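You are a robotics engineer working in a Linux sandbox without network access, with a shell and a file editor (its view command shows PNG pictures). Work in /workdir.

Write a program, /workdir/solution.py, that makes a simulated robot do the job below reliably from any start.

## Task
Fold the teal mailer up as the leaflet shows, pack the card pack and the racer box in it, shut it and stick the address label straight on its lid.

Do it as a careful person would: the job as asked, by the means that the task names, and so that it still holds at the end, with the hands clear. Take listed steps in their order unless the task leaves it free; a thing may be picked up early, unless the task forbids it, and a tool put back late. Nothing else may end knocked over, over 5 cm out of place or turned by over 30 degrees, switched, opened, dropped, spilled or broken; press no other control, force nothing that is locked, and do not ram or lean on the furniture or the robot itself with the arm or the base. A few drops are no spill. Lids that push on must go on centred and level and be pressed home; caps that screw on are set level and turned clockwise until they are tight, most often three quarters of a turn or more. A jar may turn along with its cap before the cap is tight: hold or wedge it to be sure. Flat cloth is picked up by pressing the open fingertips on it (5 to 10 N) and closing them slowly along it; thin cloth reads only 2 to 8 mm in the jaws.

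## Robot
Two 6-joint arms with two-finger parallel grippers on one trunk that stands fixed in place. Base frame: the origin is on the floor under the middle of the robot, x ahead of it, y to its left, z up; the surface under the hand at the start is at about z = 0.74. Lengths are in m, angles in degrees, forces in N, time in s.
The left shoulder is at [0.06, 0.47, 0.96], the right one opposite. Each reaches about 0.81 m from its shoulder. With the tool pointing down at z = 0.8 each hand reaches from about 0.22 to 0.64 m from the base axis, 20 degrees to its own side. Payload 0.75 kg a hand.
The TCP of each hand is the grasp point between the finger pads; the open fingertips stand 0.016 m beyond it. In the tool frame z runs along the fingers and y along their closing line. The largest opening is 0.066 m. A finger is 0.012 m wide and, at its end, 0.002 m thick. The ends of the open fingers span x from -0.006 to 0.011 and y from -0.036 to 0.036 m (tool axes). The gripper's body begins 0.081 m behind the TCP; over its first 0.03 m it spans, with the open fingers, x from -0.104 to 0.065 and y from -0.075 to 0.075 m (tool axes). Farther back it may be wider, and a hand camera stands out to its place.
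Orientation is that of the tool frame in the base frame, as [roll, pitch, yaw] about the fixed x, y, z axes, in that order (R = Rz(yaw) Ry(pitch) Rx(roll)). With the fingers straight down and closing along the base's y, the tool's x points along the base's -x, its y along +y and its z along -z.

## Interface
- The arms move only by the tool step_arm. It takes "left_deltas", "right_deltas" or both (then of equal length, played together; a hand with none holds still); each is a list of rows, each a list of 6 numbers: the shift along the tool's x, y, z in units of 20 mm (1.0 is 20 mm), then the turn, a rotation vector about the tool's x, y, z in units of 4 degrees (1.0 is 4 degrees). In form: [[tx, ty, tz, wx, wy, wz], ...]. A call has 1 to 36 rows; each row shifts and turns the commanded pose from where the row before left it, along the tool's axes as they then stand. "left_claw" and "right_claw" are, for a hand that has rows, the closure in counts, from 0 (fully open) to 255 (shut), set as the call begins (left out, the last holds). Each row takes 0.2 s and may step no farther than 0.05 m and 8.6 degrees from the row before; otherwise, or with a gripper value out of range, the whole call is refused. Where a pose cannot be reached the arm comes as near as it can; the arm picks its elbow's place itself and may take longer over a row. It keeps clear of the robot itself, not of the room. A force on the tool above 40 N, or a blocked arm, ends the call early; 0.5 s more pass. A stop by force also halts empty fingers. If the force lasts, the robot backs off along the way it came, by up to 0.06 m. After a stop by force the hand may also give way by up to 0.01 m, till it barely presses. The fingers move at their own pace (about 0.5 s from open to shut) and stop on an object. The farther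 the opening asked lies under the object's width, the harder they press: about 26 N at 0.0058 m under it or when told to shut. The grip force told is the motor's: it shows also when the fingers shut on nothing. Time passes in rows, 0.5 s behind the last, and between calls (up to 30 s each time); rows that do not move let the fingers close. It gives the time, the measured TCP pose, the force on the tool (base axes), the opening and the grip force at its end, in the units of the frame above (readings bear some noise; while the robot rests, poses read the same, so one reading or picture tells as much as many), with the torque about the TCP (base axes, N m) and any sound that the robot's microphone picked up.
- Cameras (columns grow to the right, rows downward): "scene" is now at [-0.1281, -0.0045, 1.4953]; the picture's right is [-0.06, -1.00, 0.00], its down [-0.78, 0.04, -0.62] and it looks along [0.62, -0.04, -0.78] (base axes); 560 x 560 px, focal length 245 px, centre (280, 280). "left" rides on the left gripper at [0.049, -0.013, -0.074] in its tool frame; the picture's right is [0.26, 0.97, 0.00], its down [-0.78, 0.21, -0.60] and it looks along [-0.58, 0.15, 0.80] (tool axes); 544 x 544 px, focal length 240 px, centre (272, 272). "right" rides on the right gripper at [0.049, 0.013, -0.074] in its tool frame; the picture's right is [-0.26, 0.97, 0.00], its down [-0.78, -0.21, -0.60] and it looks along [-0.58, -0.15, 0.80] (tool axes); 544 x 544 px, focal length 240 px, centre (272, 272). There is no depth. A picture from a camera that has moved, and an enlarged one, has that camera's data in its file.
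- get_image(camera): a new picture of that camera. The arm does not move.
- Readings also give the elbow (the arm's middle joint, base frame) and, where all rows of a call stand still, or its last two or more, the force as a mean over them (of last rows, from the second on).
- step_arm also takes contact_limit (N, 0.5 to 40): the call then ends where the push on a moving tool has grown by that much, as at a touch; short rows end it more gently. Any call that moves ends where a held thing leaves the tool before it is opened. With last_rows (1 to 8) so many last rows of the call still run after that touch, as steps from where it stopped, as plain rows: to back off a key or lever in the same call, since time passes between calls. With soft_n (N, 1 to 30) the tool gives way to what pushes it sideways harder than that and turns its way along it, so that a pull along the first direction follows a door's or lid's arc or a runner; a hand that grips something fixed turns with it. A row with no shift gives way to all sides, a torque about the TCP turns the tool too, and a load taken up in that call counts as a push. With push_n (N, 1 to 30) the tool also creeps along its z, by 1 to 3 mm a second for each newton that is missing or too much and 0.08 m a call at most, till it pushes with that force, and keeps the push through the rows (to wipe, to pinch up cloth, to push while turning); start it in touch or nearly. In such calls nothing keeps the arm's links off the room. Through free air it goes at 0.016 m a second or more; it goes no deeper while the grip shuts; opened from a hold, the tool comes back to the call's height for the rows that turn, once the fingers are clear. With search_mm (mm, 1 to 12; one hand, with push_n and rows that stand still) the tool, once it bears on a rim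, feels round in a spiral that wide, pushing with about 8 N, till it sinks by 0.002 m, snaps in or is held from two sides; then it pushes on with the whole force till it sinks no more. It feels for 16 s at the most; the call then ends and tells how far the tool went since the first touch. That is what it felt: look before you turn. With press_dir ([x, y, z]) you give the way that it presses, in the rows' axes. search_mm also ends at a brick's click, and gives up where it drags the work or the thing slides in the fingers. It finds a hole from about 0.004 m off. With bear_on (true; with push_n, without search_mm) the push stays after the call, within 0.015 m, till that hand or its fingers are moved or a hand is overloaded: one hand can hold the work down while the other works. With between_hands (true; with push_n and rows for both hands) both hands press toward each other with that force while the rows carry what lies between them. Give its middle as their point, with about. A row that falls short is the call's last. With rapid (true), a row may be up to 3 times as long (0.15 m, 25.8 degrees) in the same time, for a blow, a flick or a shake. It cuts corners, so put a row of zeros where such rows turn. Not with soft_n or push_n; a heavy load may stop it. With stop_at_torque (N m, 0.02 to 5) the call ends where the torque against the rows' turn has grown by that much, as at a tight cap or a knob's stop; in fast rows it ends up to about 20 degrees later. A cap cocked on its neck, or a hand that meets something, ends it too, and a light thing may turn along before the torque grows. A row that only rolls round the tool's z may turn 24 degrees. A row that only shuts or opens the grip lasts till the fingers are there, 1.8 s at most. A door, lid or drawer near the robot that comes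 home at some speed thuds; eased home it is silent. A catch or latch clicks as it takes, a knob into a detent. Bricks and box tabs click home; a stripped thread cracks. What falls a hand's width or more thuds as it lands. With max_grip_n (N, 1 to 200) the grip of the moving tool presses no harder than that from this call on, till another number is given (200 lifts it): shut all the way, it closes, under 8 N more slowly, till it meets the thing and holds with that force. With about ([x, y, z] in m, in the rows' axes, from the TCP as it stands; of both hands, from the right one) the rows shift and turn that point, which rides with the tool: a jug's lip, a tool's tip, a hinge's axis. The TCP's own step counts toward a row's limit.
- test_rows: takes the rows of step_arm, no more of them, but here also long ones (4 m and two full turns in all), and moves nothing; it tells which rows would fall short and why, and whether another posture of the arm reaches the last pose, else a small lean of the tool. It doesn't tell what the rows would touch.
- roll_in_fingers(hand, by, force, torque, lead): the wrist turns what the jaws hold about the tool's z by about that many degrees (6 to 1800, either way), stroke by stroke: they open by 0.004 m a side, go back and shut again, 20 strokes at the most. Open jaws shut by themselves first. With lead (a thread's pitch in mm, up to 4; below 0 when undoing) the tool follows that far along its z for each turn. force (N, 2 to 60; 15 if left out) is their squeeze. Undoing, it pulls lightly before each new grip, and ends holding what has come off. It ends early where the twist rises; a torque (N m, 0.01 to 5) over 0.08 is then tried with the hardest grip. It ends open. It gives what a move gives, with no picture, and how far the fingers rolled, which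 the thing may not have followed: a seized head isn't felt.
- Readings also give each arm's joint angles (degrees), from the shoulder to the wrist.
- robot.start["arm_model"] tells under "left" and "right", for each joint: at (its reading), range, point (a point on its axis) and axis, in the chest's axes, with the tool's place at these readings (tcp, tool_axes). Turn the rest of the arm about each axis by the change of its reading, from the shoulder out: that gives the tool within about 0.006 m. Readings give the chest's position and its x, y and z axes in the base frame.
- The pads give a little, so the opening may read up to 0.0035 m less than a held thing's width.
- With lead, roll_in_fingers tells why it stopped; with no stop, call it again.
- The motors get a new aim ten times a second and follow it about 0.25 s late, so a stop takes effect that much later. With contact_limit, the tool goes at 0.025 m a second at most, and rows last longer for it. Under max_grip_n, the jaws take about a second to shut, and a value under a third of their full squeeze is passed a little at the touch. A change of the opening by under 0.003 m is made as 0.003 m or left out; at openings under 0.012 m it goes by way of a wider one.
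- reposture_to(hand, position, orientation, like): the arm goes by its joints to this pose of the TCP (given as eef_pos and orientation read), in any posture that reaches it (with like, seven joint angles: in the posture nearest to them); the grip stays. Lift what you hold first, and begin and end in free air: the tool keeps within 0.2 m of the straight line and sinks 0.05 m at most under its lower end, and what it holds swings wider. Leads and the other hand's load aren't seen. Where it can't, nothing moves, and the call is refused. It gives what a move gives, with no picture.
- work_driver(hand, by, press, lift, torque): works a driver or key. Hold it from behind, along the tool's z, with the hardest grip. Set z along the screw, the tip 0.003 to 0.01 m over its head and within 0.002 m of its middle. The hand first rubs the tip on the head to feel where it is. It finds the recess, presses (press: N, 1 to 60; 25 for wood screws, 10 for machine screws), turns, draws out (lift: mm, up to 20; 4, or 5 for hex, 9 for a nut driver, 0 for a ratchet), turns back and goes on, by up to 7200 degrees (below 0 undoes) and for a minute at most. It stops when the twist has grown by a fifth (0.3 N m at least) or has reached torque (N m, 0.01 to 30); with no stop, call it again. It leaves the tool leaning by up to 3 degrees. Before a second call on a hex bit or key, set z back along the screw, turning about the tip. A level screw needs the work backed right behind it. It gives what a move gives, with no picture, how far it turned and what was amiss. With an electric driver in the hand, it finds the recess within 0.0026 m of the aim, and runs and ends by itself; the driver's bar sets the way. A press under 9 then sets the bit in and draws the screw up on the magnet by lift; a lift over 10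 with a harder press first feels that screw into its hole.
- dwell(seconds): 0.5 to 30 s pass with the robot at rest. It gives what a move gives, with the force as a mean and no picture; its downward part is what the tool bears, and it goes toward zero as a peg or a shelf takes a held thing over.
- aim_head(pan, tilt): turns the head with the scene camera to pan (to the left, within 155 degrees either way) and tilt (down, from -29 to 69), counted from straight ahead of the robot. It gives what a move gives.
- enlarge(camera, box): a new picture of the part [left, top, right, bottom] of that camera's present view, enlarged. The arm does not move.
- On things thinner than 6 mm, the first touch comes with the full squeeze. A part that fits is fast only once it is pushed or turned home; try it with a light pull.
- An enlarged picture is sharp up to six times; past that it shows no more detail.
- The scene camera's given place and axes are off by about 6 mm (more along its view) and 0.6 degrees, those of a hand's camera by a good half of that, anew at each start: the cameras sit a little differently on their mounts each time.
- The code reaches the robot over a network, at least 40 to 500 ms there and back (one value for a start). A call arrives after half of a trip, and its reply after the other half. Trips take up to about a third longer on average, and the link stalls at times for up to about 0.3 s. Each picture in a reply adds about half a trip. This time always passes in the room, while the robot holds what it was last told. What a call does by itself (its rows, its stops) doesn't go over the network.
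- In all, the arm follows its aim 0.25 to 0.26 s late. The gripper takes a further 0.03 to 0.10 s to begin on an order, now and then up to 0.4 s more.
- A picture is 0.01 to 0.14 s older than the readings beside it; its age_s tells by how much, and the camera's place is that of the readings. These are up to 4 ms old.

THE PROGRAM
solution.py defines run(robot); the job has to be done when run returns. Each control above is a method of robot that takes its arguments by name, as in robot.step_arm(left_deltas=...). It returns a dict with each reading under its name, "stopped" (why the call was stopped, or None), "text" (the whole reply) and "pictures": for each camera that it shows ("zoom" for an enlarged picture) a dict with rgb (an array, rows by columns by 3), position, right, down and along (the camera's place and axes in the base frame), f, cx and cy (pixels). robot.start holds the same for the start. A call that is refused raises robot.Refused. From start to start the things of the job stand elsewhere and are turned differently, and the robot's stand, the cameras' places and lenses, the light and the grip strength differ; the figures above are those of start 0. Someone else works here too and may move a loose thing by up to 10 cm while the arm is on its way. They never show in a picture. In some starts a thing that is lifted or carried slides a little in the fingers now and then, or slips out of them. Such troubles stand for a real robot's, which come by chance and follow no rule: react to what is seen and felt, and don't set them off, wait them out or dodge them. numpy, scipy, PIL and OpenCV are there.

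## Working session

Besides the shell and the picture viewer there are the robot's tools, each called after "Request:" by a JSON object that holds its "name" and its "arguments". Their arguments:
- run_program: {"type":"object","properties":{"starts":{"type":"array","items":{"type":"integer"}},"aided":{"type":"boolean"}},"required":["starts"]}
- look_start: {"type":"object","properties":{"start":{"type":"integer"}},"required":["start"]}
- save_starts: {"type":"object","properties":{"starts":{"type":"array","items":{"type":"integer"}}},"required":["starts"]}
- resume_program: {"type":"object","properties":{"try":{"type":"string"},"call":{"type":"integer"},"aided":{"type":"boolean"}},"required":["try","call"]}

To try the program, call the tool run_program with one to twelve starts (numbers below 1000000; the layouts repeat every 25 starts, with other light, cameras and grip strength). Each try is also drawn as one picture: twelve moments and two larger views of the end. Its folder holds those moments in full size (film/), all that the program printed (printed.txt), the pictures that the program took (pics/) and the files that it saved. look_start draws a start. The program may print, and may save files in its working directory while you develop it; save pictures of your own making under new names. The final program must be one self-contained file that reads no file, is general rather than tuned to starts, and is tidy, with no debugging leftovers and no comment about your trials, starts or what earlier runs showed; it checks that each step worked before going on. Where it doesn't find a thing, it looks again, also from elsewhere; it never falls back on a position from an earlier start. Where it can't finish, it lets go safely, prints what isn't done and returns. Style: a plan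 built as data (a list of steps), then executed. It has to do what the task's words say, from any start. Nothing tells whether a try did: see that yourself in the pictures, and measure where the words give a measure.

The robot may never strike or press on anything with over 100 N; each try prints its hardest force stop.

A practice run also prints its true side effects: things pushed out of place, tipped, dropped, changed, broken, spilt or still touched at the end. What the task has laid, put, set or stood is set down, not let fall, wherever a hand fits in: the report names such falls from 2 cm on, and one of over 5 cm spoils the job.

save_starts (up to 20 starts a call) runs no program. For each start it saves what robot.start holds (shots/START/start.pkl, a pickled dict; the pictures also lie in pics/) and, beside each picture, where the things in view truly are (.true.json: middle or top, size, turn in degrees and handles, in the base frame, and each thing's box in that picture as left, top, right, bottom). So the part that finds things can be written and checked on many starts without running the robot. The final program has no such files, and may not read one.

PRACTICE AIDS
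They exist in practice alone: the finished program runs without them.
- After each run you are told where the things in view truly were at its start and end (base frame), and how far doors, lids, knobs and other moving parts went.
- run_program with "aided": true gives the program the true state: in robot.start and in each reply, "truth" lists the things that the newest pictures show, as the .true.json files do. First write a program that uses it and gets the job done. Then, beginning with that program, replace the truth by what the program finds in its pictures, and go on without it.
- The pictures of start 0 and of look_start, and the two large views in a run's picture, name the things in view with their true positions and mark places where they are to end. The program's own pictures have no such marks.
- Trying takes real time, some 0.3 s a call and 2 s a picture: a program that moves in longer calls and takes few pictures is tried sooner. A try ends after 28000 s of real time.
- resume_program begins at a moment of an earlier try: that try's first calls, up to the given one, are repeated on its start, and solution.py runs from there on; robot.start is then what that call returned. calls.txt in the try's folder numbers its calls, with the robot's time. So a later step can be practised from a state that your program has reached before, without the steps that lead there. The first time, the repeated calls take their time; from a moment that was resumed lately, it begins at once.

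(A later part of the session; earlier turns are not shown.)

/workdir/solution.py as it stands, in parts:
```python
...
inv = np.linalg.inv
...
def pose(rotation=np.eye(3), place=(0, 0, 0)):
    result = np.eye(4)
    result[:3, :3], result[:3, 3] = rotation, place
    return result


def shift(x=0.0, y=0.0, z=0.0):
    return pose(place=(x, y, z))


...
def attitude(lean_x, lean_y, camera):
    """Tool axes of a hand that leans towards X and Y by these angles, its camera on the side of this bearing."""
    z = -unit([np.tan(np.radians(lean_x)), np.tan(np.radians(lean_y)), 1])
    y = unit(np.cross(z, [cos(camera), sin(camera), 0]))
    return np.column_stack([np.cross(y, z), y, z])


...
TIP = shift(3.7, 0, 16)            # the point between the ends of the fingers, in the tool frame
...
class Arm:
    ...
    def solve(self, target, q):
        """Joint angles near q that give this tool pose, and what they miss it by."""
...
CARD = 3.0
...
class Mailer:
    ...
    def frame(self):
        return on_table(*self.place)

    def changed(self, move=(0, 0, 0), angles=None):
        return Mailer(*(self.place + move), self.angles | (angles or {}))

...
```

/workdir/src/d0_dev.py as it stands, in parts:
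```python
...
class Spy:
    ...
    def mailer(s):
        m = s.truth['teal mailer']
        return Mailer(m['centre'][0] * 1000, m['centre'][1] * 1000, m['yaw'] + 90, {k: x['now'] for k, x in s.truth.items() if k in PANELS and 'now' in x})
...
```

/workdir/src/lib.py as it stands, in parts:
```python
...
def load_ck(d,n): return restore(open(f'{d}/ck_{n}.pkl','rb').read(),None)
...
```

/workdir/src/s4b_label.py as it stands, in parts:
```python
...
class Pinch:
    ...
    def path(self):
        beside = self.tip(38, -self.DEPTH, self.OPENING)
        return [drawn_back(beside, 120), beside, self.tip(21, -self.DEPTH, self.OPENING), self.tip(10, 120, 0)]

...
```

```bash
cd /workdir/src; cat ../runs/106_start91/log.txt; echo; ls ../runs/106_start91 ../runs/106_start91/pics | head -40; tail -40 ../runs/106_start96/log.txt | cut -c1-200
```

```text
== 0 t0 r0 find the flat mailer #0.0
== 8 t9 r12 measure the left arm #0.0
left 11 [0.5 0.5 0.9 0.5 0.4 0.8 0.3 0.5 1.1 0.9 0.6] [-0.44 -0.01 -0.32 -1.05  0.75 -1.55] [-2.2 -2.9 -0.2] 1.2
== 32 t64 r56 measure the right arm #0.0
SETBACK the right camera has seen too little of the mailer
== 61 t138 r113 measure the right arm #1.0
SETBACK the right camera has seen too little of the mailer
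== 90 t211 r167 measure the right arm #2.0
SETBACK the right camera has seen too little of the mailer
== 119 t284 r219 measure the right arm #3.0
SETBACK the right camera has seen too little of the mailer
GAVE UP could not measure the right arm

../runs/106_start91:
calls.txt
ck_0.pkl
ck_119.pkl
ck_32.pkl
ck_61.pkl
ck_8.pkl
ck_90.pkl
film
film.png
log.txt
pics
printed.txt
solution.py

../runs/106_start91/pics:
000_left.json
000_left.png
000_right.json
000_right.png
000_scene.json
000_scene.png
008_scene.json
008_scene.png
009_zoom.json
009_zoom.png
012_left.json
012_left.png
014_left.json
014_left.png
017_left.json
017_left.png
019_left.json
019_left.png
022_left.json
022_left.png
024_left.json
024_left.png
027_left.json
027_left.png
insist [ 1.7 -1.   2.6] [ 1.7 -0.8 -3.1]
STOP 702 stopped in row 1 (left hand): the held thing left the tool; the commanded pose is now the measured one
trouble {'left': (array([ 52.,  26.,  96.,   2.,  33., -36.]), (np.float64(23.629409259341692), np.float64(2.8544118400367813)))}
insist [0.8 0.1 0.6] [ 2.2 -1.  -2.5]
insist [2.  1.  3.2] [ 2.2 -1.  -2.5]
insist [1.8 0.7 1.4] [ 1.6  0.6 -0.5]
  quality False 0.93
look 721 [397.  15.  -2.] [-8.  2. -0.] l=86/92 tf=90 low=88 lwt=90/83 liw=90/96 lw=89 row=90 rw=90
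== 721 t1544 r2215 take the label off its feeder #0.0
  thing 723 addre [ 354. -426.  815.] -37 err [2.5 1.  0. ] 0.6
NOTE 725 every row is in reach : 
pinch -1 False [62, 139]
  thing 728 addre [ 354. -425.  815.] -37 err [2.9 2.  0. ] 0.8 0.71
  snap 730 [0.36, -0.429, 0.815] -128.0 0 [ 327. -410.  811.] [-5.  0.  4.]
  snap 735 [0.363, -0.43, 0.827] -129.0 1 [ 324. -416.  821.] [12.  2.  0.]
  snap 738 [0.354, -0.429, 0.917] -113.0 52 [ 323. -413.  936.] [ 0.  2. -6.]
== 739 t1574 r2255 lay the label on the lid #0.0
  thing 745 addre [390. -16. 889.] -3 err [-2.7  1.5  4.6] -2.2 0.85 [-6.55 -1.98 -0.  ] [0.66 5.43 4.19]
  thing 749 addre [396. -14. 887.] -5 err [-2.7  1.8  3. ] 0.3 0.87 [1.   0.02 0.  ] [0.62 0.1  0.6 ]
  check 1.1 0.2 61 56
  snap 756 [0.408, -0.003, 0.813] -94.0 17 [370.  -8. 812.] [2. 2. 4.]
  snap 766 [0.408, -0.006, 0.806] -93.0 3 [360. -83. 834.] [ 5.  6. -9.]
  quality False 0.9
look 771 [397.  14.  -2.] [-8.  2. -0.] l=85/92 tf=91/88 low=88 lwt=90/83 liw=90/96 lw=89 row=90 rw=90
== 771 t1630 r2379 press the lid home #0.0
  check 0.8 0.0 77 74
  lid 25 25.5 [-9. 11.  0.]
  lid 21 21.2 [ 2. -2.  2.]
  lid 17 15.6 [-1.  1.  3.]
  lid 13 12.8 [ 2. -2.  4.]
  lid 9 9.3 [ 0. -1.  2.]
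  lid 5 3.3 [ 3. -4.  3.]
  quality False 0.92
look 791 [399.  13.  -2.] [-6.  1. -0.] l=85/92 tf=90 low=88 lwt=90/83 liw=90/96 lw=89 row=90 rw=90
== 791 t1667 r2424 press the label down #0.0
  thing 792 addre [401.  -4. 808.] -2 err [-0.2  1.1  1.5] 0.0 0.97
  check 0.7 0.0 77 75
  quality False 0.9
look 850 [401.  10.  -2.] [-6. -1.  1.] l=90 tf=87 low=87 lwt=90/83 liw=90/96 lw=89 row=90 rw=90
DONE 850 1752.5 2528
```

```bash
cd /workdir/src; ls ../runs/106_start91/pics | grep right.png | head -14; cat mp.py; grep -n "def fit_camera" -A48 s2*.py
```

```text
000_right.png
042_right.png
045_right.png
047_right.png
050_right.png
052_right.png
058_right.png
063_right.png
065_right.png
068_right.png
070_right.png
073_right.png
080_right.png
082_right.png
import sys; from lib import *
# mp.py cols size run:call[:x,y,r] ...
cols,size=int(sys.argv[1]),int(sys.argv[2]); ims=[]
for a in sys.argv[3:]:
    r,c,*crop=a.split(':'); d,m=run_pics(r if '_' in r else r); n=min(m,key=lambda k:abs(k-int(c))); im=cv2.imread(m[n])
    if crop: h=len(im); x,y,q=[int(float(v)*h) for v in crop[0].split(',')]; im=im[max(0,y-q):y+q,max(0,x-q):x+q]
    im=cv2.resize(im,(size,size),interpolation=cv2.INTER_AREA if size<im.shape[0] else cv2.INTER_CUBIC)
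    cv2.putText(im,f"{r.split('start')[-1]} {n} "+os.path.basename(m[n])[:-4].split('_')[1],(3,14),0,0.5,(0,255,255),1); ims.append(im)
while len(ims)%cols: ims.append(np.zeros_like(ims[0]))
cv2.imwrite('/workdir/v/a.png',np.vstack([np.hstack(ims[i:i+cols]) for i in range(0,len(ims),cols)]))
s2_model.py:190:def fit_camera(mailer, picture, reaches=(30, 20, 12, 6, 4, 3)):
s2_model.py-191-    """Move the picture's camera to where the known mailer says it was. Returns the information on that pose."""
s2_model.py-192-    frames = mailer.frames()
s2_model.py-193-    for reach in reaches:
s2_model.py-194-        outline = Outline(mailer, picture).search(reach)
s2_model.py-195-        if outline.found.sum() < 40:
s2_model.py-196-            return None
s2_model.py-197-        x, information = robust_fit(lambda x: outline.misfit(frames, picture.camera @ nudge(x)), 6,
s2_model.py-198-                                    max(0.4, reach / 5), [20, 20, 20, 5, 5, 5])
s2_model.py-199-        picture.camera = picture.camera @ nudge(x)
s2_model.py-200-    close = np.abs(outline.misfit(frames)) < 0.8
s2_model.py-201-    return information if close.sum() > 60 and close.mean() > 0.75 else None
```

```bash
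cd /workdir/src; sed -n 30,62p ../runs/106_start91/calls.txt | cut -c1-120; python3 mp.py 4 380 106_start91:9 106_start91:42 106_start91:45 106_start91:47 106_start91:50 106_start91:52 106_start91:58 106_start91:63 106_start91:65 106_start91:68 106_start91:70 106_start91:73; sed -n 95,190p s2_model.py
```

```text
30 57.8 s get_image
31 63.6 s step_arm
32 63.8 s enlarge
33 66.6 s step_arm
34 66.7 s get_image
35 71.3 s step_arm
36 71.4 s get_image
37 73.7 s step_arm
38 73.9 s get_image
39 77.2 s step_arm
40 77.3 s get_image
41 80.5 s step_arm
42 80.7 s get_image
43 88.9 s step_arm
44 96.7 s step_arm
45 98.8 s step_arm
46 98.9 s get_image
47 107.0 s step_arm
48 113.4 s step_arm
49 113.5 s get_image
50 118.0 s step_arm
51 118.1 s get_image
52 122.3 s step_arm
53 122.4 s get_image
54 125.7 s step_arm
55 125.8 s get_image
56 132.1 s step_arm
57 132.2 s get_image
58 135.6 s step_arm
59 135.7 s enlarge
60 137.2 s step_arm
61 138.2 s step_arm
62 140.5 s step_arm
            nearest = np.where(inside, np.minimum(nearest, reach), nearest)
        return nearest


class Outline:
    """The points of a mailer's outline that a picture should show as an edge of its teal faces."""

    def __init__(self, mailer, picture, only=None):
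        self.picture = picture
        eye, frames, rows = picture.camera[:3, 3], mailer.frames(), []
        for i, (name, panel) in enumerate(PANELS.items()):
            local = carry(inv(frames[i]), eye)
            if (only is None or name in only) and abs(local[2]) > 0.12 * norm(local - panel.hinge):
                level = CARD * (local[2] > 0)
                rows += [(i, x, y, level, nx, ny, 0, cut) for x, y, nx, ny, cut in panel.marks]
        rows = np.array(rows).reshape(-1, 8)
        self.panel, self.local = rows[:, 0].astype(int), rows[:, 1:4]
        points = self.points(frames)
        outward = np.einsum('nij,nj->ni', frames[self.panel, :3, :3], rows[:, 4:7])
        along = np.einsum('nij,nj->ni', frames[self.panel, :3, :3], np.cross(EZ, rows[:, 4:7]))
        pixels = picture.pixels(points)
        tangent = picture.pixels(points + along) - pixels
        normal = np.column_stack([tangent[:, 1], -tangent[:, 0]]) / (norm(tangent, axis=1)[:, None] + 1e-9)
        normal *= np.sign((normal * (picture.pixels(points + outward) - pixels)).sum(1))[:, None]
        distance = carry(inv(picture.camera), points)[:, 2]
        beyond = [picture.rays(pixels + normal * (least + past * picture.focal / np.maximum(distance, 20))[:, None])
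                  for least, past in ((0.2, 0.5), (1, 1.2), (2, 2.5))]
        depths = mailer.depth(eye, np.vstack([points - eye, *beyond])).reshape(4, -1)
        unhidden = depths[0] > 1 - 1.5 / np.maximum(distance, 5)
        edge_on_view = (rows[:, 7] > 0) & (((eye - points) * outward).sum(1) > 0.35 * norm(eye - points, axis=1))
        keep = (distance > 25) & unhidden & (np.isinf(depths[1:]).all(0) | edge_on_view & (depths[1:3] > distance + 2).all(0))
        keep &= ((pixels > 6) & (pixels < vec(*picture.teal.shape[::-1]) - 6)).all(1)
        self.panel, self.local, self.normal, self.expected = self.panel[keep], self.local[keep], normal[keep], pixels[keep]

    def points(self, frames):
        return np.einsum('nij,nj->ni', frames[self.panel, :3, :3], self.local) + frames[self.panel, :3, 3]

    def search(self, reach):
        """Look across the outline, this many pixels either way, for the place where the teal ends."""
        steps = np.arange(-reach - 3, reach + 3.1, 0.5)
        line = self.expected[:, None] + self.normal[:, None] * steps[:, None]
        teal, tint, light = (Picture.sample(layer, line) for layer in
                             (self.picture.teal, self.picture.tint, self.picture.light))
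        with np.errstate(invalid='ignore'):
            drop = teal[:, 4:-8] - teal[:, 8:-4]
            real = (tint[:, 1:-11] > 0.2) & (drop > 0.3 * teal[:, 1:-11]) & (light[:, 11:-1] > 0.45 * light[:, 1:-11])
        score = np.where(real, drop, 0) * (1 - 0.4 * np.abs(steps[6:-6]) / reach)
        best, each = score.argmax(1), np.arange(len(score))
        window = np.stack([teal[each, best + k] for k in range(2, 11)], 1)
        share = np.clip((window - window[:, -1:]) / (window[:, :1] - window[:, -1:] + 1e-6), 0, 1)
        offset = steps[best + 2] + (share.sum(1) - 0.5) * 0.5
        self.found = (score[each, best] > 7) & np.isfinite(offset)
        self.seen = self.expected + self.normal * np.nan_to_num(offset)[:, None]
        return self

    def misfit(self, frames, camera=None):
        pixels = self.picture.pixels(self.points(frames), camera)
        return ((pixels - self.seen) * self.normal).sum(1)[self.found]


def robust_fit(residuals, count, scale, prior=None, rounds=3):
    """A few reweighted Gauss-Newton rounds from zero. Returns the values and their information matrix."""
    x = np.zeros(count)
    pull = np.diag(1 / np.asarray(prior if prior is not None else [1e3] * count, float) ** 2)
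    base = residuals(x)
    jacobian = np.column_stack([(residuals(step * 0.01) - base) / 0.01 for step in np.eye(count)])
    for _ in range(rounds):
        now = residuals(x)
        weighted = jacobian.T / (scale ** 2 + now ** 2)
        information = weighted @ jacobian
        x = x - np.linalg.solve(information + pull, weighted @ now + pull @ x)
    return x, information


def find_flat(picture):
    """Search the whole table top in a picture for the flat blank."""
    cell, size = 4.0, 161
    x, y = np.meshgrid(np.arange(-150, 900, cell), np.arange(-700, 700, cell), indexing='ij')
    tint = Picture.sample(picture.tint, picture.pixels(np.stack([x, y, np.full_like(x, TABLE + CARD)], -1)))
    light = Picture.sample(picture.light, picture.pixels(np.stack([x, y, np.full_like(x, TABLE + CARD)], -1)))
    evidence = (np.nan_to_num(tint) > 0.25) * 1.0 - ((np.nan_to_num(tint) < 0.12) & (np.nan_to_num(light) > 90))
    best = (-np.inf, None)
    for yaw in range(-180, 180, 3):
        shape = np.zeros((size, size), np.uint8)
        for corners in Mailer(0, 0, yaw).footprint():
            cv2.fillConvexPoly(shape, np.round(corners[:, 1::-1] / cell + size // 2).astype(np.int32), 1)
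        score = cv2.matchTemplate(evidence.astype(np.float32), shape.astype(np.float32), cv2.TM_CCORR) / shape.sum()
        i, j = np.unravel_index(score.argmax(), score.shape)
        if score[i, j] > best[0]:
            best = (score[i, j], Mailer(x[i + size // 2, 0], y[0, j + size // 2], yaw))
    if best[0] < 0.4:
        raise Setback('the flat mailer is not in view')
    return best[1]


def fit_camera(mailer, picture, reaches=(30, 20, 12, 6, 4, 3)):
```

View /workdir/v/a.png

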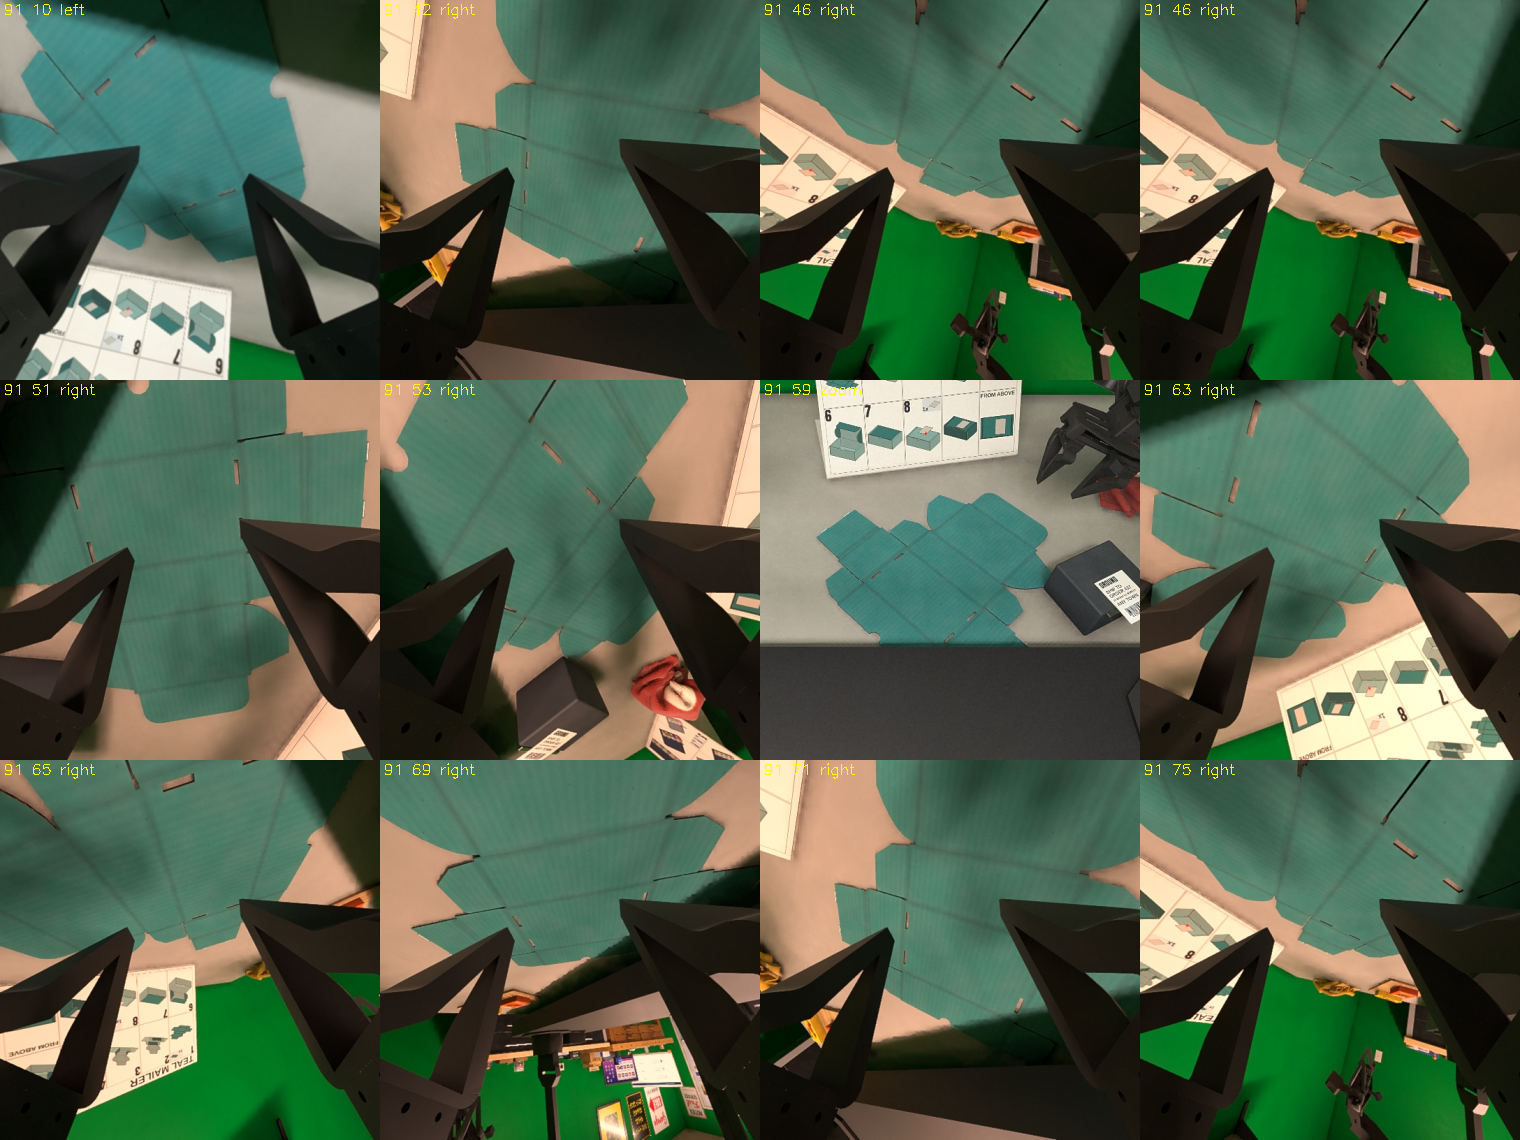

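```bash
cd /workdir/src; ls ../shots | wc -l; cat > z1.py <<'E'
from lib import *
import re
rows={}
for d in sorted(glob.glob('/workdir/runs/*_start*')):
    s=int(d.split('start')[-1])
    if s in rows: continue
    out=[]
    for cam in ('zoom','left','right'):
        fs=sorted(glob.glob(f'{d}/pics/0[0-6]?_{cam}.png')); fs=[f for f in fs if '000_' not in f][:3]
        if not fs: break
        v=[]
        for f in fs:
            im=cv2.GaussianBlur(cv2.imread(f)[...,::-1].astype(np.float32),(0,0),1.5); r,g,b=im.transpose(2,0,1)
            t=(np.minimum(g,b)-r)/(np.maximum(g,b)+15); m=(t>0.06)&(g>50)&(b>0.55*g)
            if m.sum()>3000: v.append(np.r_[np.median(im[m],0),np.median(t[m])])
        if not v: break
        out.append(np.median(v,0))
    if len(out)==3: rows[s]=np.array(out)
for s in sorted(rows,key=lambda s:rows[s][:,3].min())[:14]: print(s,*[f"{r[:3].round()} {r[3]:.2f} " for r in rows[s]])
A=np.array(list(rows.values())); print(len(A)); print(np.percentile(A[:,:,3],[0,5,25,50,75,100],axis=0))
E
python3 z1.py; grep -n "tint\|\.teal\|\.hsv\|\.light\|\.rgb\|\.dim\|\.evidence" s2*.py s3*.py s4*.py s5*.py
```

```text
25
91 [ 65. 127. 118.] 0.37  [ 66. 132. 126.] 0.40  [ 79. 121. 100.] 0.15 
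43 [ 48. 108. 110.] 0.27  [ 57. 122. 122.] 0.46  [ 54. 129. 137.] 0.48 
20 [ 58. 120. 116.] 0.43  [ 55. 106.  96.] 0.33  [ 52. 107. 100.] 0.39 
107 [48. 97. 90.] 0.37  [ 58. 114. 104.] 0.35  [ 60. 115. 104.] 0.33 
105 [51. 98. 89.] 0.34  [ 50. 103.  96.] 0.39  [ 60. 119. 109.] 0.36 
90 [49. 96. 89.] 0.35  [ 66. 123. 112.] 0.34  [ 63. 124. 117.] 0.38 
64 [ 64. 127. 120.] 0.39  [ 56. 113. 110.] 0.42  [ 74. 138. 127.] 0.34 
33 [ 67. 124. 115.] 0.34  [ 53. 112. 111.] 0.45  [ 57. 109. 105.] 0.38 
26 [ 52. 102.  94.] 0.35  [ 50. 107. 104.] 0.43  [ 48. 100.  96.] 0.42 
72 [ 55. 109. 104.] 0.39  [ 65. 122. 114.] 0.35  [ 56. 111. 106.] 0.39 
109 [ 59. 114. 105.] 0.35  [ 57. 113. 106.] 0.39  [ 60. 115. 107.] 0.36 
36 [ 59. 113. 106.] 0.37  [ 66. 126. 117.] 0.36  [ 68. 130. 121.] 0.36 
98 [ 51. 105. 100.] 0.41  [ 61. 119. 110.] 0.36  [ 62. 128. 122.] 0.42 
5 [ 66. 125. 118.] 0.36  [ 62. 130. 130.] 0.46  [ 62. 124. 118.] 0.40 
70
[[0.27 0.33 0.15]
 [0.35 0.35 0.36]
 [0.39 0.4  0.4 ]
 [0.43 0.43 0.43]
 [0.45 0.45 0.45]
 [0.47 0.49 0.48]]
s2_model.py:126:        keep &= ((pixels > 6) & (pixels < vec(*picture.teal.shape[::-1]) - 6)).all(1)
s2_model.py:136:        teal, tint, light = (Picture.sample(layer, line) for layer in
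s2_model.py:137:                             (self.picture.teal, self.picture.tint, self.picture.light))
s2_model.py:140:            real = (tint[:, 1:-11] > 0.2) & (drop > 0.3 * teal[:, 1:-11]) & (light[:, 11:-1] > 0.45 * light[:, 1:-11])
s2_model.py:173:    tint = Picture.sample(picture.tint, picture.pixels(np.stack([x, y, np.full_like(x, TABLE + CARD)], -1)))
s2_model.py:174:    light = Picture.sample(picture.light, picture.pixels(np.stack([x, y, np.full_like(x, TABLE + CARD)], -1)))
s2_model.py:175:    evidence = (np.nan_to_num(tint) > 0.25) * 1.0 - ((np.nan_to_num(tint) < 0.12) & (np.nan_to_num(light) > 90))
s2b_track.py:16:        mask = np.zeros(picture.evidence.shape, np.uint8)
s2b_track.py:20:        total += 4 * np.vdot(mask, picture.evidence)
s2b_track.py:121:        hidden = (Picture.sample(picture.tint, inside) < 0.2) & (Picture.sample(picture.light, inside) < picture.dim)
s2c_things.py:43:        hue, strength, value = picture.hsv
s2c_things.py:47:            own = (HUES[name][0] < hue) & (hue < HUES[name][1]) & (strength > 0.66) & (value > 0.5 * picture.dim)
s2c_things.py:53:        other = ((value > picture.dim) | (picture.tint > 0.25) | on_dark) & (hidden == 0)
s2c_things.py:94:        hue, strength, _ = self.picture.hsv
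s2c_things.py:119:    layers = np.log(cv2.GaussianBlur(picture.rgb, (0, 0), 1.2) + 12).transpose(2, 0, 1)
s2c_things.py:177:    light = np.nan_to_num(Picture.sample(picture.rgb.min(2), spots), nan=picture.dim) / picture.dim
s2c_things.py:179:    light[np.nan_to_num(Picture.sample(picture.hsv[1], spots)) > 0.55] = 1
s2c_things.py:199:    hue, strength, _ = picture.hsv
s3_cal.py:12:    brightest = np.max([picture.rgb.max(2) for picture in pictures], 0)
```

```bash
cd /workdir/src; cat > z2.py <<'E'
from lib import *
def cast(rgb):
    px=cv2.resize(np.asarray(rgb,np.float32),(64,64),interpolation=cv2.INTER_AREA).reshape(-1,3)+1
    ch=np.log(px[:,::2]/px[:,1:2])
    ok=(px.min(1)>0.75*np.percentile(px.min(1),85))&(px.max(1)<245)&(np.abs(ch).max(1)<0.45)
    return np.median(ch[ok],0), ok.mean()
if __name__=='__main__':
  rows={}
  for d in sorted(glob.glob('/workdir/runs/*_start*'))+sorted(glob.glob('/workdir/shots/*')):
    s=int(d.split('start')[-1].split('/')[-1])
    if s in rows or not os.path.exists(f'{d}/pics/000_left.png') or (os.path.exists(f'{d}/calls.txt') and not os.path.exists(f'{d}/pics/008_scene.png')): continue
    rows[s]=np.array([np.r_[cast(cv2.imread(f'{d}/pics/000_{c}.png')[...,::-1])] for c in ('scene','left','right')])
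  A=np.array(list(rows.values())); print(len(A)); print(np.percentile(A.reshape(len(A),-1),[0,5,25,50,75,95,100],axis=0))
  for s in sorted(rows,key=lambda s:-np.abs(rows[s][:,:2]-np.median(A,0)[:,:2]).max())[:8]: print(s,*rows[s])
  for run in ('106_start91','106_start90','106_start96'):
    for c in ('left','right','scene'):
        fs=sorted(glob.glob(f'/workdir/runs/{run}/pics/*_{c}.png')); fs=fs[::max(1,len(fs)//9)]
        print(run,c,*[cast(cv2.imread(f)[...,::-1])[0] for f in fs])
E
python3 z2.py; python3 - <<'E'
import cv2,numpy as np
ims=[cv2.resize(cv2.imread(f'/workdir/runs/106_start{s}/pics/000_{c}.png'),(380,380)) for s in (91,) for c in ('scene','left','right')]
cv2.imwrite('/workdir/v/a.png',np.hstack(ims))
E
```

```text
86
[[-0.09 -0.13  0.23 -0.11 -0.15  0.2  -0.13 -0.22  0.18]
 [-0.05 -0.1   0.25 -0.07 -0.13  0.23 -0.05 -0.12  0.24]
 [-0.02 -0.06  0.27 -0.03 -0.1   0.25 -0.02 -0.1   0.27]
 [-0.01 -0.03  0.3  -0.   -0.07  0.27 -0.   -0.07  0.29]
 [ 0.02 -0.    0.33  0.02 -0.04  0.29  0.02 -0.05  0.31]
 [ 0.06  0.02  0.36  0.05 -0.01  0.32  0.06 -0.    0.42]
 [ 0.08  0.05  0.37  0.09  0.01  0.34  0.25  0.02  0.46]]
91 [ 0.05 -0.04  0.36] [ 0.02 -0.08  0.24] [ 0.25 -0.22  0.24]
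43 [-0.09  0.    0.28] [-0.03 -0.04  0.27] [-0.13  0.02  0.27]
55 [-0.03 -0.06  0.23] [-0.11 -0.04  0.25] [-0.01 -0.12  0.45]
1 [-0.05 -0.04  0.27] [-0.11 -0.02  0.25] [ 0.04 -0.09  0.31]
21 [ 0.06 -0.13  0.25] [ 0.09 -0.14  0.31] [ 0.05 -0.12  0.29]
105 [ 0.06 -0.12  0.27] [ 0.01 -0.11  0.28] [ 0.02 -0.15  0.44]
47 [ 0.06 -0.1   0.26] [ 0.06 -0.1   0.2 ] [ 0.09 -0.08  0.35]
33 [ 0.08 -0.06  0.34] [-0.01 -0.05  0.23] [ 0.05 -0.09  0.24]
106_start91 left [ 0.02 -0.08] [ 0.02 -0.08] [ 0.01 -0.07] [ 0.01 -0.08] [ 0.02 -0.06] [ 0.02 -0.08] [ 0.01 -0.07] [ 0.01 -0.07] [ 0.01 -0.08] [ 0.02 -0.08] [ 0.01 -0.08] [ 0.01 -0.08]
106_start91 right [ 0.25 -0.22] [ 0.25 -0.22] [ 0.25 -0.23] [-0.35 -0.19] [ 0.24 -0.22] [-0.39 -0.19] [-0.37 -0.2 ] [-0.37 -0.19] [ 0.26 -0.22]
106_start91 scene [ 0.05 -0.04] [ 0.05 -0.04]
106_start90 left [ 0.07 -0.13] [ 0.07 -0.13] [ 0.07 -0.13] [ 0.07 -0.13] [ 0.07 -0.13] [ 0.07 -0.13] [ 0.07 -0.14] [ 0.07 -0.13] [ 0.07 -0.13] [ 0.07 -0.13]
106_start90 right [ 0.02 -0.11] [ 0.03 -0.1 ] [ 0.02 -0.11] [ 0.03 -0.1 ] [ 0.03 -0.1 ] [ 0.03 -0.1 ] [ 0.03 -0.1 ] [ 0.03 -0.1 ] [ 0.03 -0.1 ] [ 0.03 -0.1 ] [ 0.03 -0.1 ]
106_start90 scene [ 0.05 -0.11] [ 0.05 -0.11] [ 0.05 -0.11] [ 0.05 -0.11] [ 0.05 -0.12]
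106_start96 left [-0.07 -0.05] [-0.07 -0.05] [-0.07 -0.05] [-0.07 -0.05] [-0.07 -0.05] [-0.07 -0.05] [-0.07 -0.05] [-0.07 -0.05] [-0.07 -0.05] [-0.07 -0.05] [-0.07 -0.05]
106_start96 right [ 0.04 -0.11] [ 0.03 -0.11] [ 0.03 -0.11] [ 0.03 -0.11] [ 0.03 -0.11] [ 0.03 -0.11] [ 0.03 -0.11] [ 0.03 -0.11] [ 0.03 -0.11] [ 0.04 -0.12]
106_start96 scene [ 0.01 -0.08] [ 0.01 -0.08] [ 0.01 -0.08] [ 0.01 -0.08] [ 0.01 -0.08]
```

View /workdir/v/a.png

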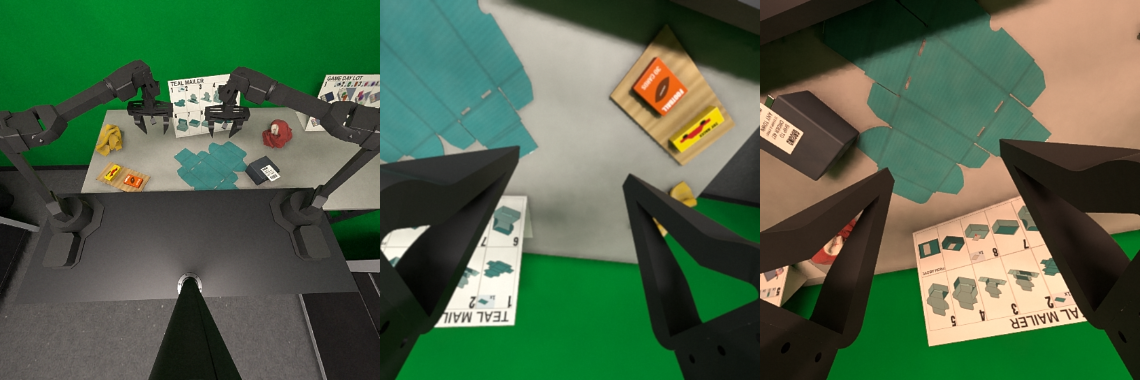

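```bash
cd /workdir/src; grep -n "pack the card" -B6 -A16 ../runs/106_start96/log.txt | cut -c1-190 | head -70; cat ../runs/106_start96/printed.txt; grep -h "^survey" ../runs/106_start*/log.txt; grep -n "Picture(" s*.py
```

```text
136-look 501 [387.  26.  -0.] [-7.  3. -0.] low=89 lwt=90/82 liw=90/97 row=89 rwt=90/82 riw=90/97
137-== 501 t1031 r1333 slide the mailer into place for the packing #0.0
138-  check 0.4 0.1 138 134
139-   jump 509 teal mailer [  4. -34.   0.] 0 tilt 0
140-  quality False 0.97
141-look 520 [394. -11.   0.] [-7.  3.  0.] low=89 lwt=90/82 liw=90/97 row=89 rwt=90/82 riw=90/97
142:== 520 t1066 r1382 pack the card pack #0.0
143-  thing 523 card  [398. 305. 749.] 17 err [-2.2  2.1  0. ] -0.3
144-NOTE 524 every row is in reach : 
145-  thing 529 card  [397. 303. 749.] 18 err [-3.   0.4  0. ] 0.2 0.8
146-   jump 532 card pack [ 1.  0. 30.] 0 tilt 0
147-   jump 533 card pack [ -14. -113.    1.] -17 tilt 0
148-   jump 534 card pack [  -3. -226.   48.] 0 tilt 0
149-  check 0.2 0.0 104 103
150-  thing 536 card  [384. -36. 826.] 1 err [ 0.4  0.6 -2.4] 0.4 0.72 [ 2.12  0.   -0.95] [2.32 3.49]
151-SETBACK the left hand cannot reach [395. -35. 840.]
152-   jump 539 card pack [  0.   0. -83.] 0 tilt 0
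153-  quality False 0.92
154-look 543 [396.  -9.  -0.] [-7.  3. -0.] low=88 lwt=90/82 liw=90/97 row=89 rwt=90/82 riw=90/97
155-  thing 546 card  [400. -30. 743.] -2 err [2.1 3.3 0. ] -2.2
156-== 546 t1111 r1451 pack the racer box #0.0
157-  thing 549 racer [272. 272. 749.] -80 err [-1.5  1.   0. ] -0.3
158-NOTE 550 every row is in reach : 
pack the card pack: the left hand cannot reach [395. -35. 840.]
the left hand cannot reach [394. -35. 847.]
the left hand cannot reach [395. -35. 847.]
the left hand cannot reach [400. -30. 847.]
survey [-3.91  7.77] -352.15274 152.0 [-93, -93, -93, -100, 42, -10, 20]
survey [ 2.36 -7.82] -284.5383 260.0 [0, 0, 0, -5, 110, 20, 20]
survey [-3.08 -1.72] -355.4185 208.0 [-37, -37, -37, -57, 39, -10, 20]
survey [-5.92 -9.05] -351.96643 204.0 [-41, -41, -41, -61, 43, -10, 20]
survey [-6.85 -3.23] -279.5793 320.0 [0, 0, 0, 0, 115, 20, 20]
survey [ 4.54 10.32] -360.15457 220.0 [-25, -25, -25, -45, 34, -10, 20]
survey [ -2.53 -11.22] -324.32092 176.0 [-69, -69, -69, -79, 70, -10, 20]
survey [-2.25  4.82] -253.61899 348.0 [0, 0, 0, 0, 140, 20, 20]
survey [11.17 12.88] -368.64914 192.0 [-53, -53, -53, -73, 26, -10, 20]
survey [1.9  1.72] -296.26205 208.0 [-37, -37, -37, -51, 98, -10, 20]
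survey [ 8.53 -0.08] -281.99918 332.0 [0, 0, 0, 0, 113, 20, 20]
s1_core.py:161:        self.mount = self.told_mount = inv(self.told) @ Picture(start['pictures'][name]).camera
s1_core.py:449:        picture = Picture(self.call('get_image', camera=camera)['pictures'][camera])
s1_core.py:463:        picture = Picture(self.call('enlarge', camera='scene', box=box)['pictures']['zoom'])
```

```bash
cd /workdir/src; cmp old/final_a.py ../solution.py && echo fallback-in-place; cat > z3.py <<'E'
from lib import *
job=load_ck('/workdir/runs/106_start96',520); arm=job.rig.arm['left']; print(np.degrees(arm.limits).T)
print(job.mailer.place)
for y in (-20,-10,0,10,20):
  m=job.mailer.changed((0,y-job.mailer.place[1],0))
  for along in (0,-20):
    for lean in (-9,-14):
      out=[]
      for z in (0,50,85):
        hold=pose(attitude(lean,0,0),(along,0,7))
        t=m.frame@shift(3,-24,CARD+z)@hold
        q,miss=arm.solve(inv(arm.base)@t@inv(TIP),arm.EASY)
        out.append(f"{np.degrees(q-arm.offsets).round()} {miss:.1f}")
      print(y,along,lean,*out)
E
python3 z3.py
```

```text
fallback-in-place
[[-175. -104.    2. -175. -105. -175.]
 [ 175.   70.  178.  175.  126.  175.]]
[393.83 -11.24   0.33]
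-20 0 -9 [  58.   71.   26.   -5.   79. -116.] 0.0 [  58.   68.   22.   -5.   85. -117.] 0.0 [  58.   69.   13.   -5.   93. -118.] 1.2
-20 0 -14 [  60.   67.   36.  -10.   71. -112.] 0.0 [  60.   63.   34.   -9.   77. -114.] 0.0 [  60.   61.   30.   -9.   82. -115.] 0.0
-20 -20 -9 [  60.   66.   37.   -5.   74. -114.] 0.0 [  60.   62.   35.   -5.   79. -115.] 0.0 [  60.   61.   31.   -5.   85. -115.] 0.0
-20 -20 -14 [  61.   63.   43.  -10.   68. -110.] 0.0 [  61.   59.   42.  -10.   74. -111.] 0.0 [  61.   57.   39.  -10.   78. -112.] 0.0
-10 0 -9 [  58.   67.   35.   -5.   74. -116.] 0.0 [  58.   63.   33.   -5.   80. -117.] 0.0 [  58.   61.   29.   -5.   85. -118.] 0.0
-10 0 -14 [  59.   63.   43.  -10.   68. -112.] 0.0 [  59.   59.   41.  -10.   73. -113.] 0.0 [  59.   57.   38.   -9.   78. -114.] 0.0
-10 -20 -9 [  59.   63.   43.   -5.   70. -114.] 0.0 [  59.   58.   42.   -5.   76. -115.] 0.0 [  59.   57.   39.   -5.   81. -115.] 0.0
-10 -20 -14 [  61.   60.   49.  -11.   65. -110.] 0.0 [  61.   56.   48.  -10.   71. -111.] 0.0 [  61.   54.   45.  -10.   75. -112.] 0.0
0 0 -9 [  57.   63.   42.   -5.   71. -116.] 0.0 [  57.   59.   40.   -5.   76. -117.] 0.0 [  57.   57.   37.   -5.   81. -118.] 0.0
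0 0 -14 [  59.   61.   48.  -10.   65. -112.] 0.0 [  59.   56.   47.  -10.   71. -113.] 0.0 [  59.   54.   44.   -9.   75. -114.] 0.0
0 -20 -9 [  59.   60.   49.   -5.   68. -114.] 0.0 [  59.   56.   47.   -5.   73. -115.] 0.0 [  59.   53.   45.   -5.   78. -115.] 0.0
0 -20 -14 [  61.   58.   54.  -11.   63. -109.] 0.0 [  60.   53.   53.  -10.   68. -111.] 0.0 [  60.   51.   50.  -10.   73. -112.] 0.0
10 0 -9 [  57.   60.   47.   -5.   68. -116.] 0.0 [  57.   56.   46.   -5.   73. -117.] 0.0 [  57.   54.   43.   -5.   78. -118.] 0.0
10 0 -14 [  58.   58.   53.  -11.   63. -112.] 0.0 [  58.   54.   52.  -10.   68. -113.] 0.0 [  58.   51.   50.  -10.   73. -114.] 0.0
10 -20 -9 [  58.   58.   53.   -5.   65. -114.] 0.0 [  58.   53.   52.   -5.   71. -115.] 0.0 [  58.   51.   50.   -5.   75. -116.] 0.0
10 -20 -14 [  60.   56.   58.  -11.   61. -109.] 0.0 [  60.   51.   57.  -10.   66. -111.] 0.0 [  60.   48.   55.  -10.   70. -112.] 0.0
20 0 -9 [  56.   58.   52.   -5.   65. -116.] 0.0 [  56.   54.   51.   -5.   71. -117.] 0.0 [  56.   51.   49.   -5.   76. -118.] 0.0
20 0 -14 [  58.   56.   57.  -11.   60. -112.] 0.0 [  58.   51.   56.  -10.   66. -113.] 0.0 [  58.   49.   54.  -10.   70. -114.] 0.0
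20 -20 -9 [  58.   55.   58.   -6.   63. -114.] 0.0 [  58.   51.   56.   -5.   69. -115.] 0.0 [  58.   48.   54.   -5.   73. -116.] 0.0
20 -20 -14 [  60.   54.   62.  -11.   59. -109.] 0.0 [  59.   49.   61.  -11.   64. -111.] 0.0 [  59.   46.   59.  -10.   68. -112.] 0.0
```

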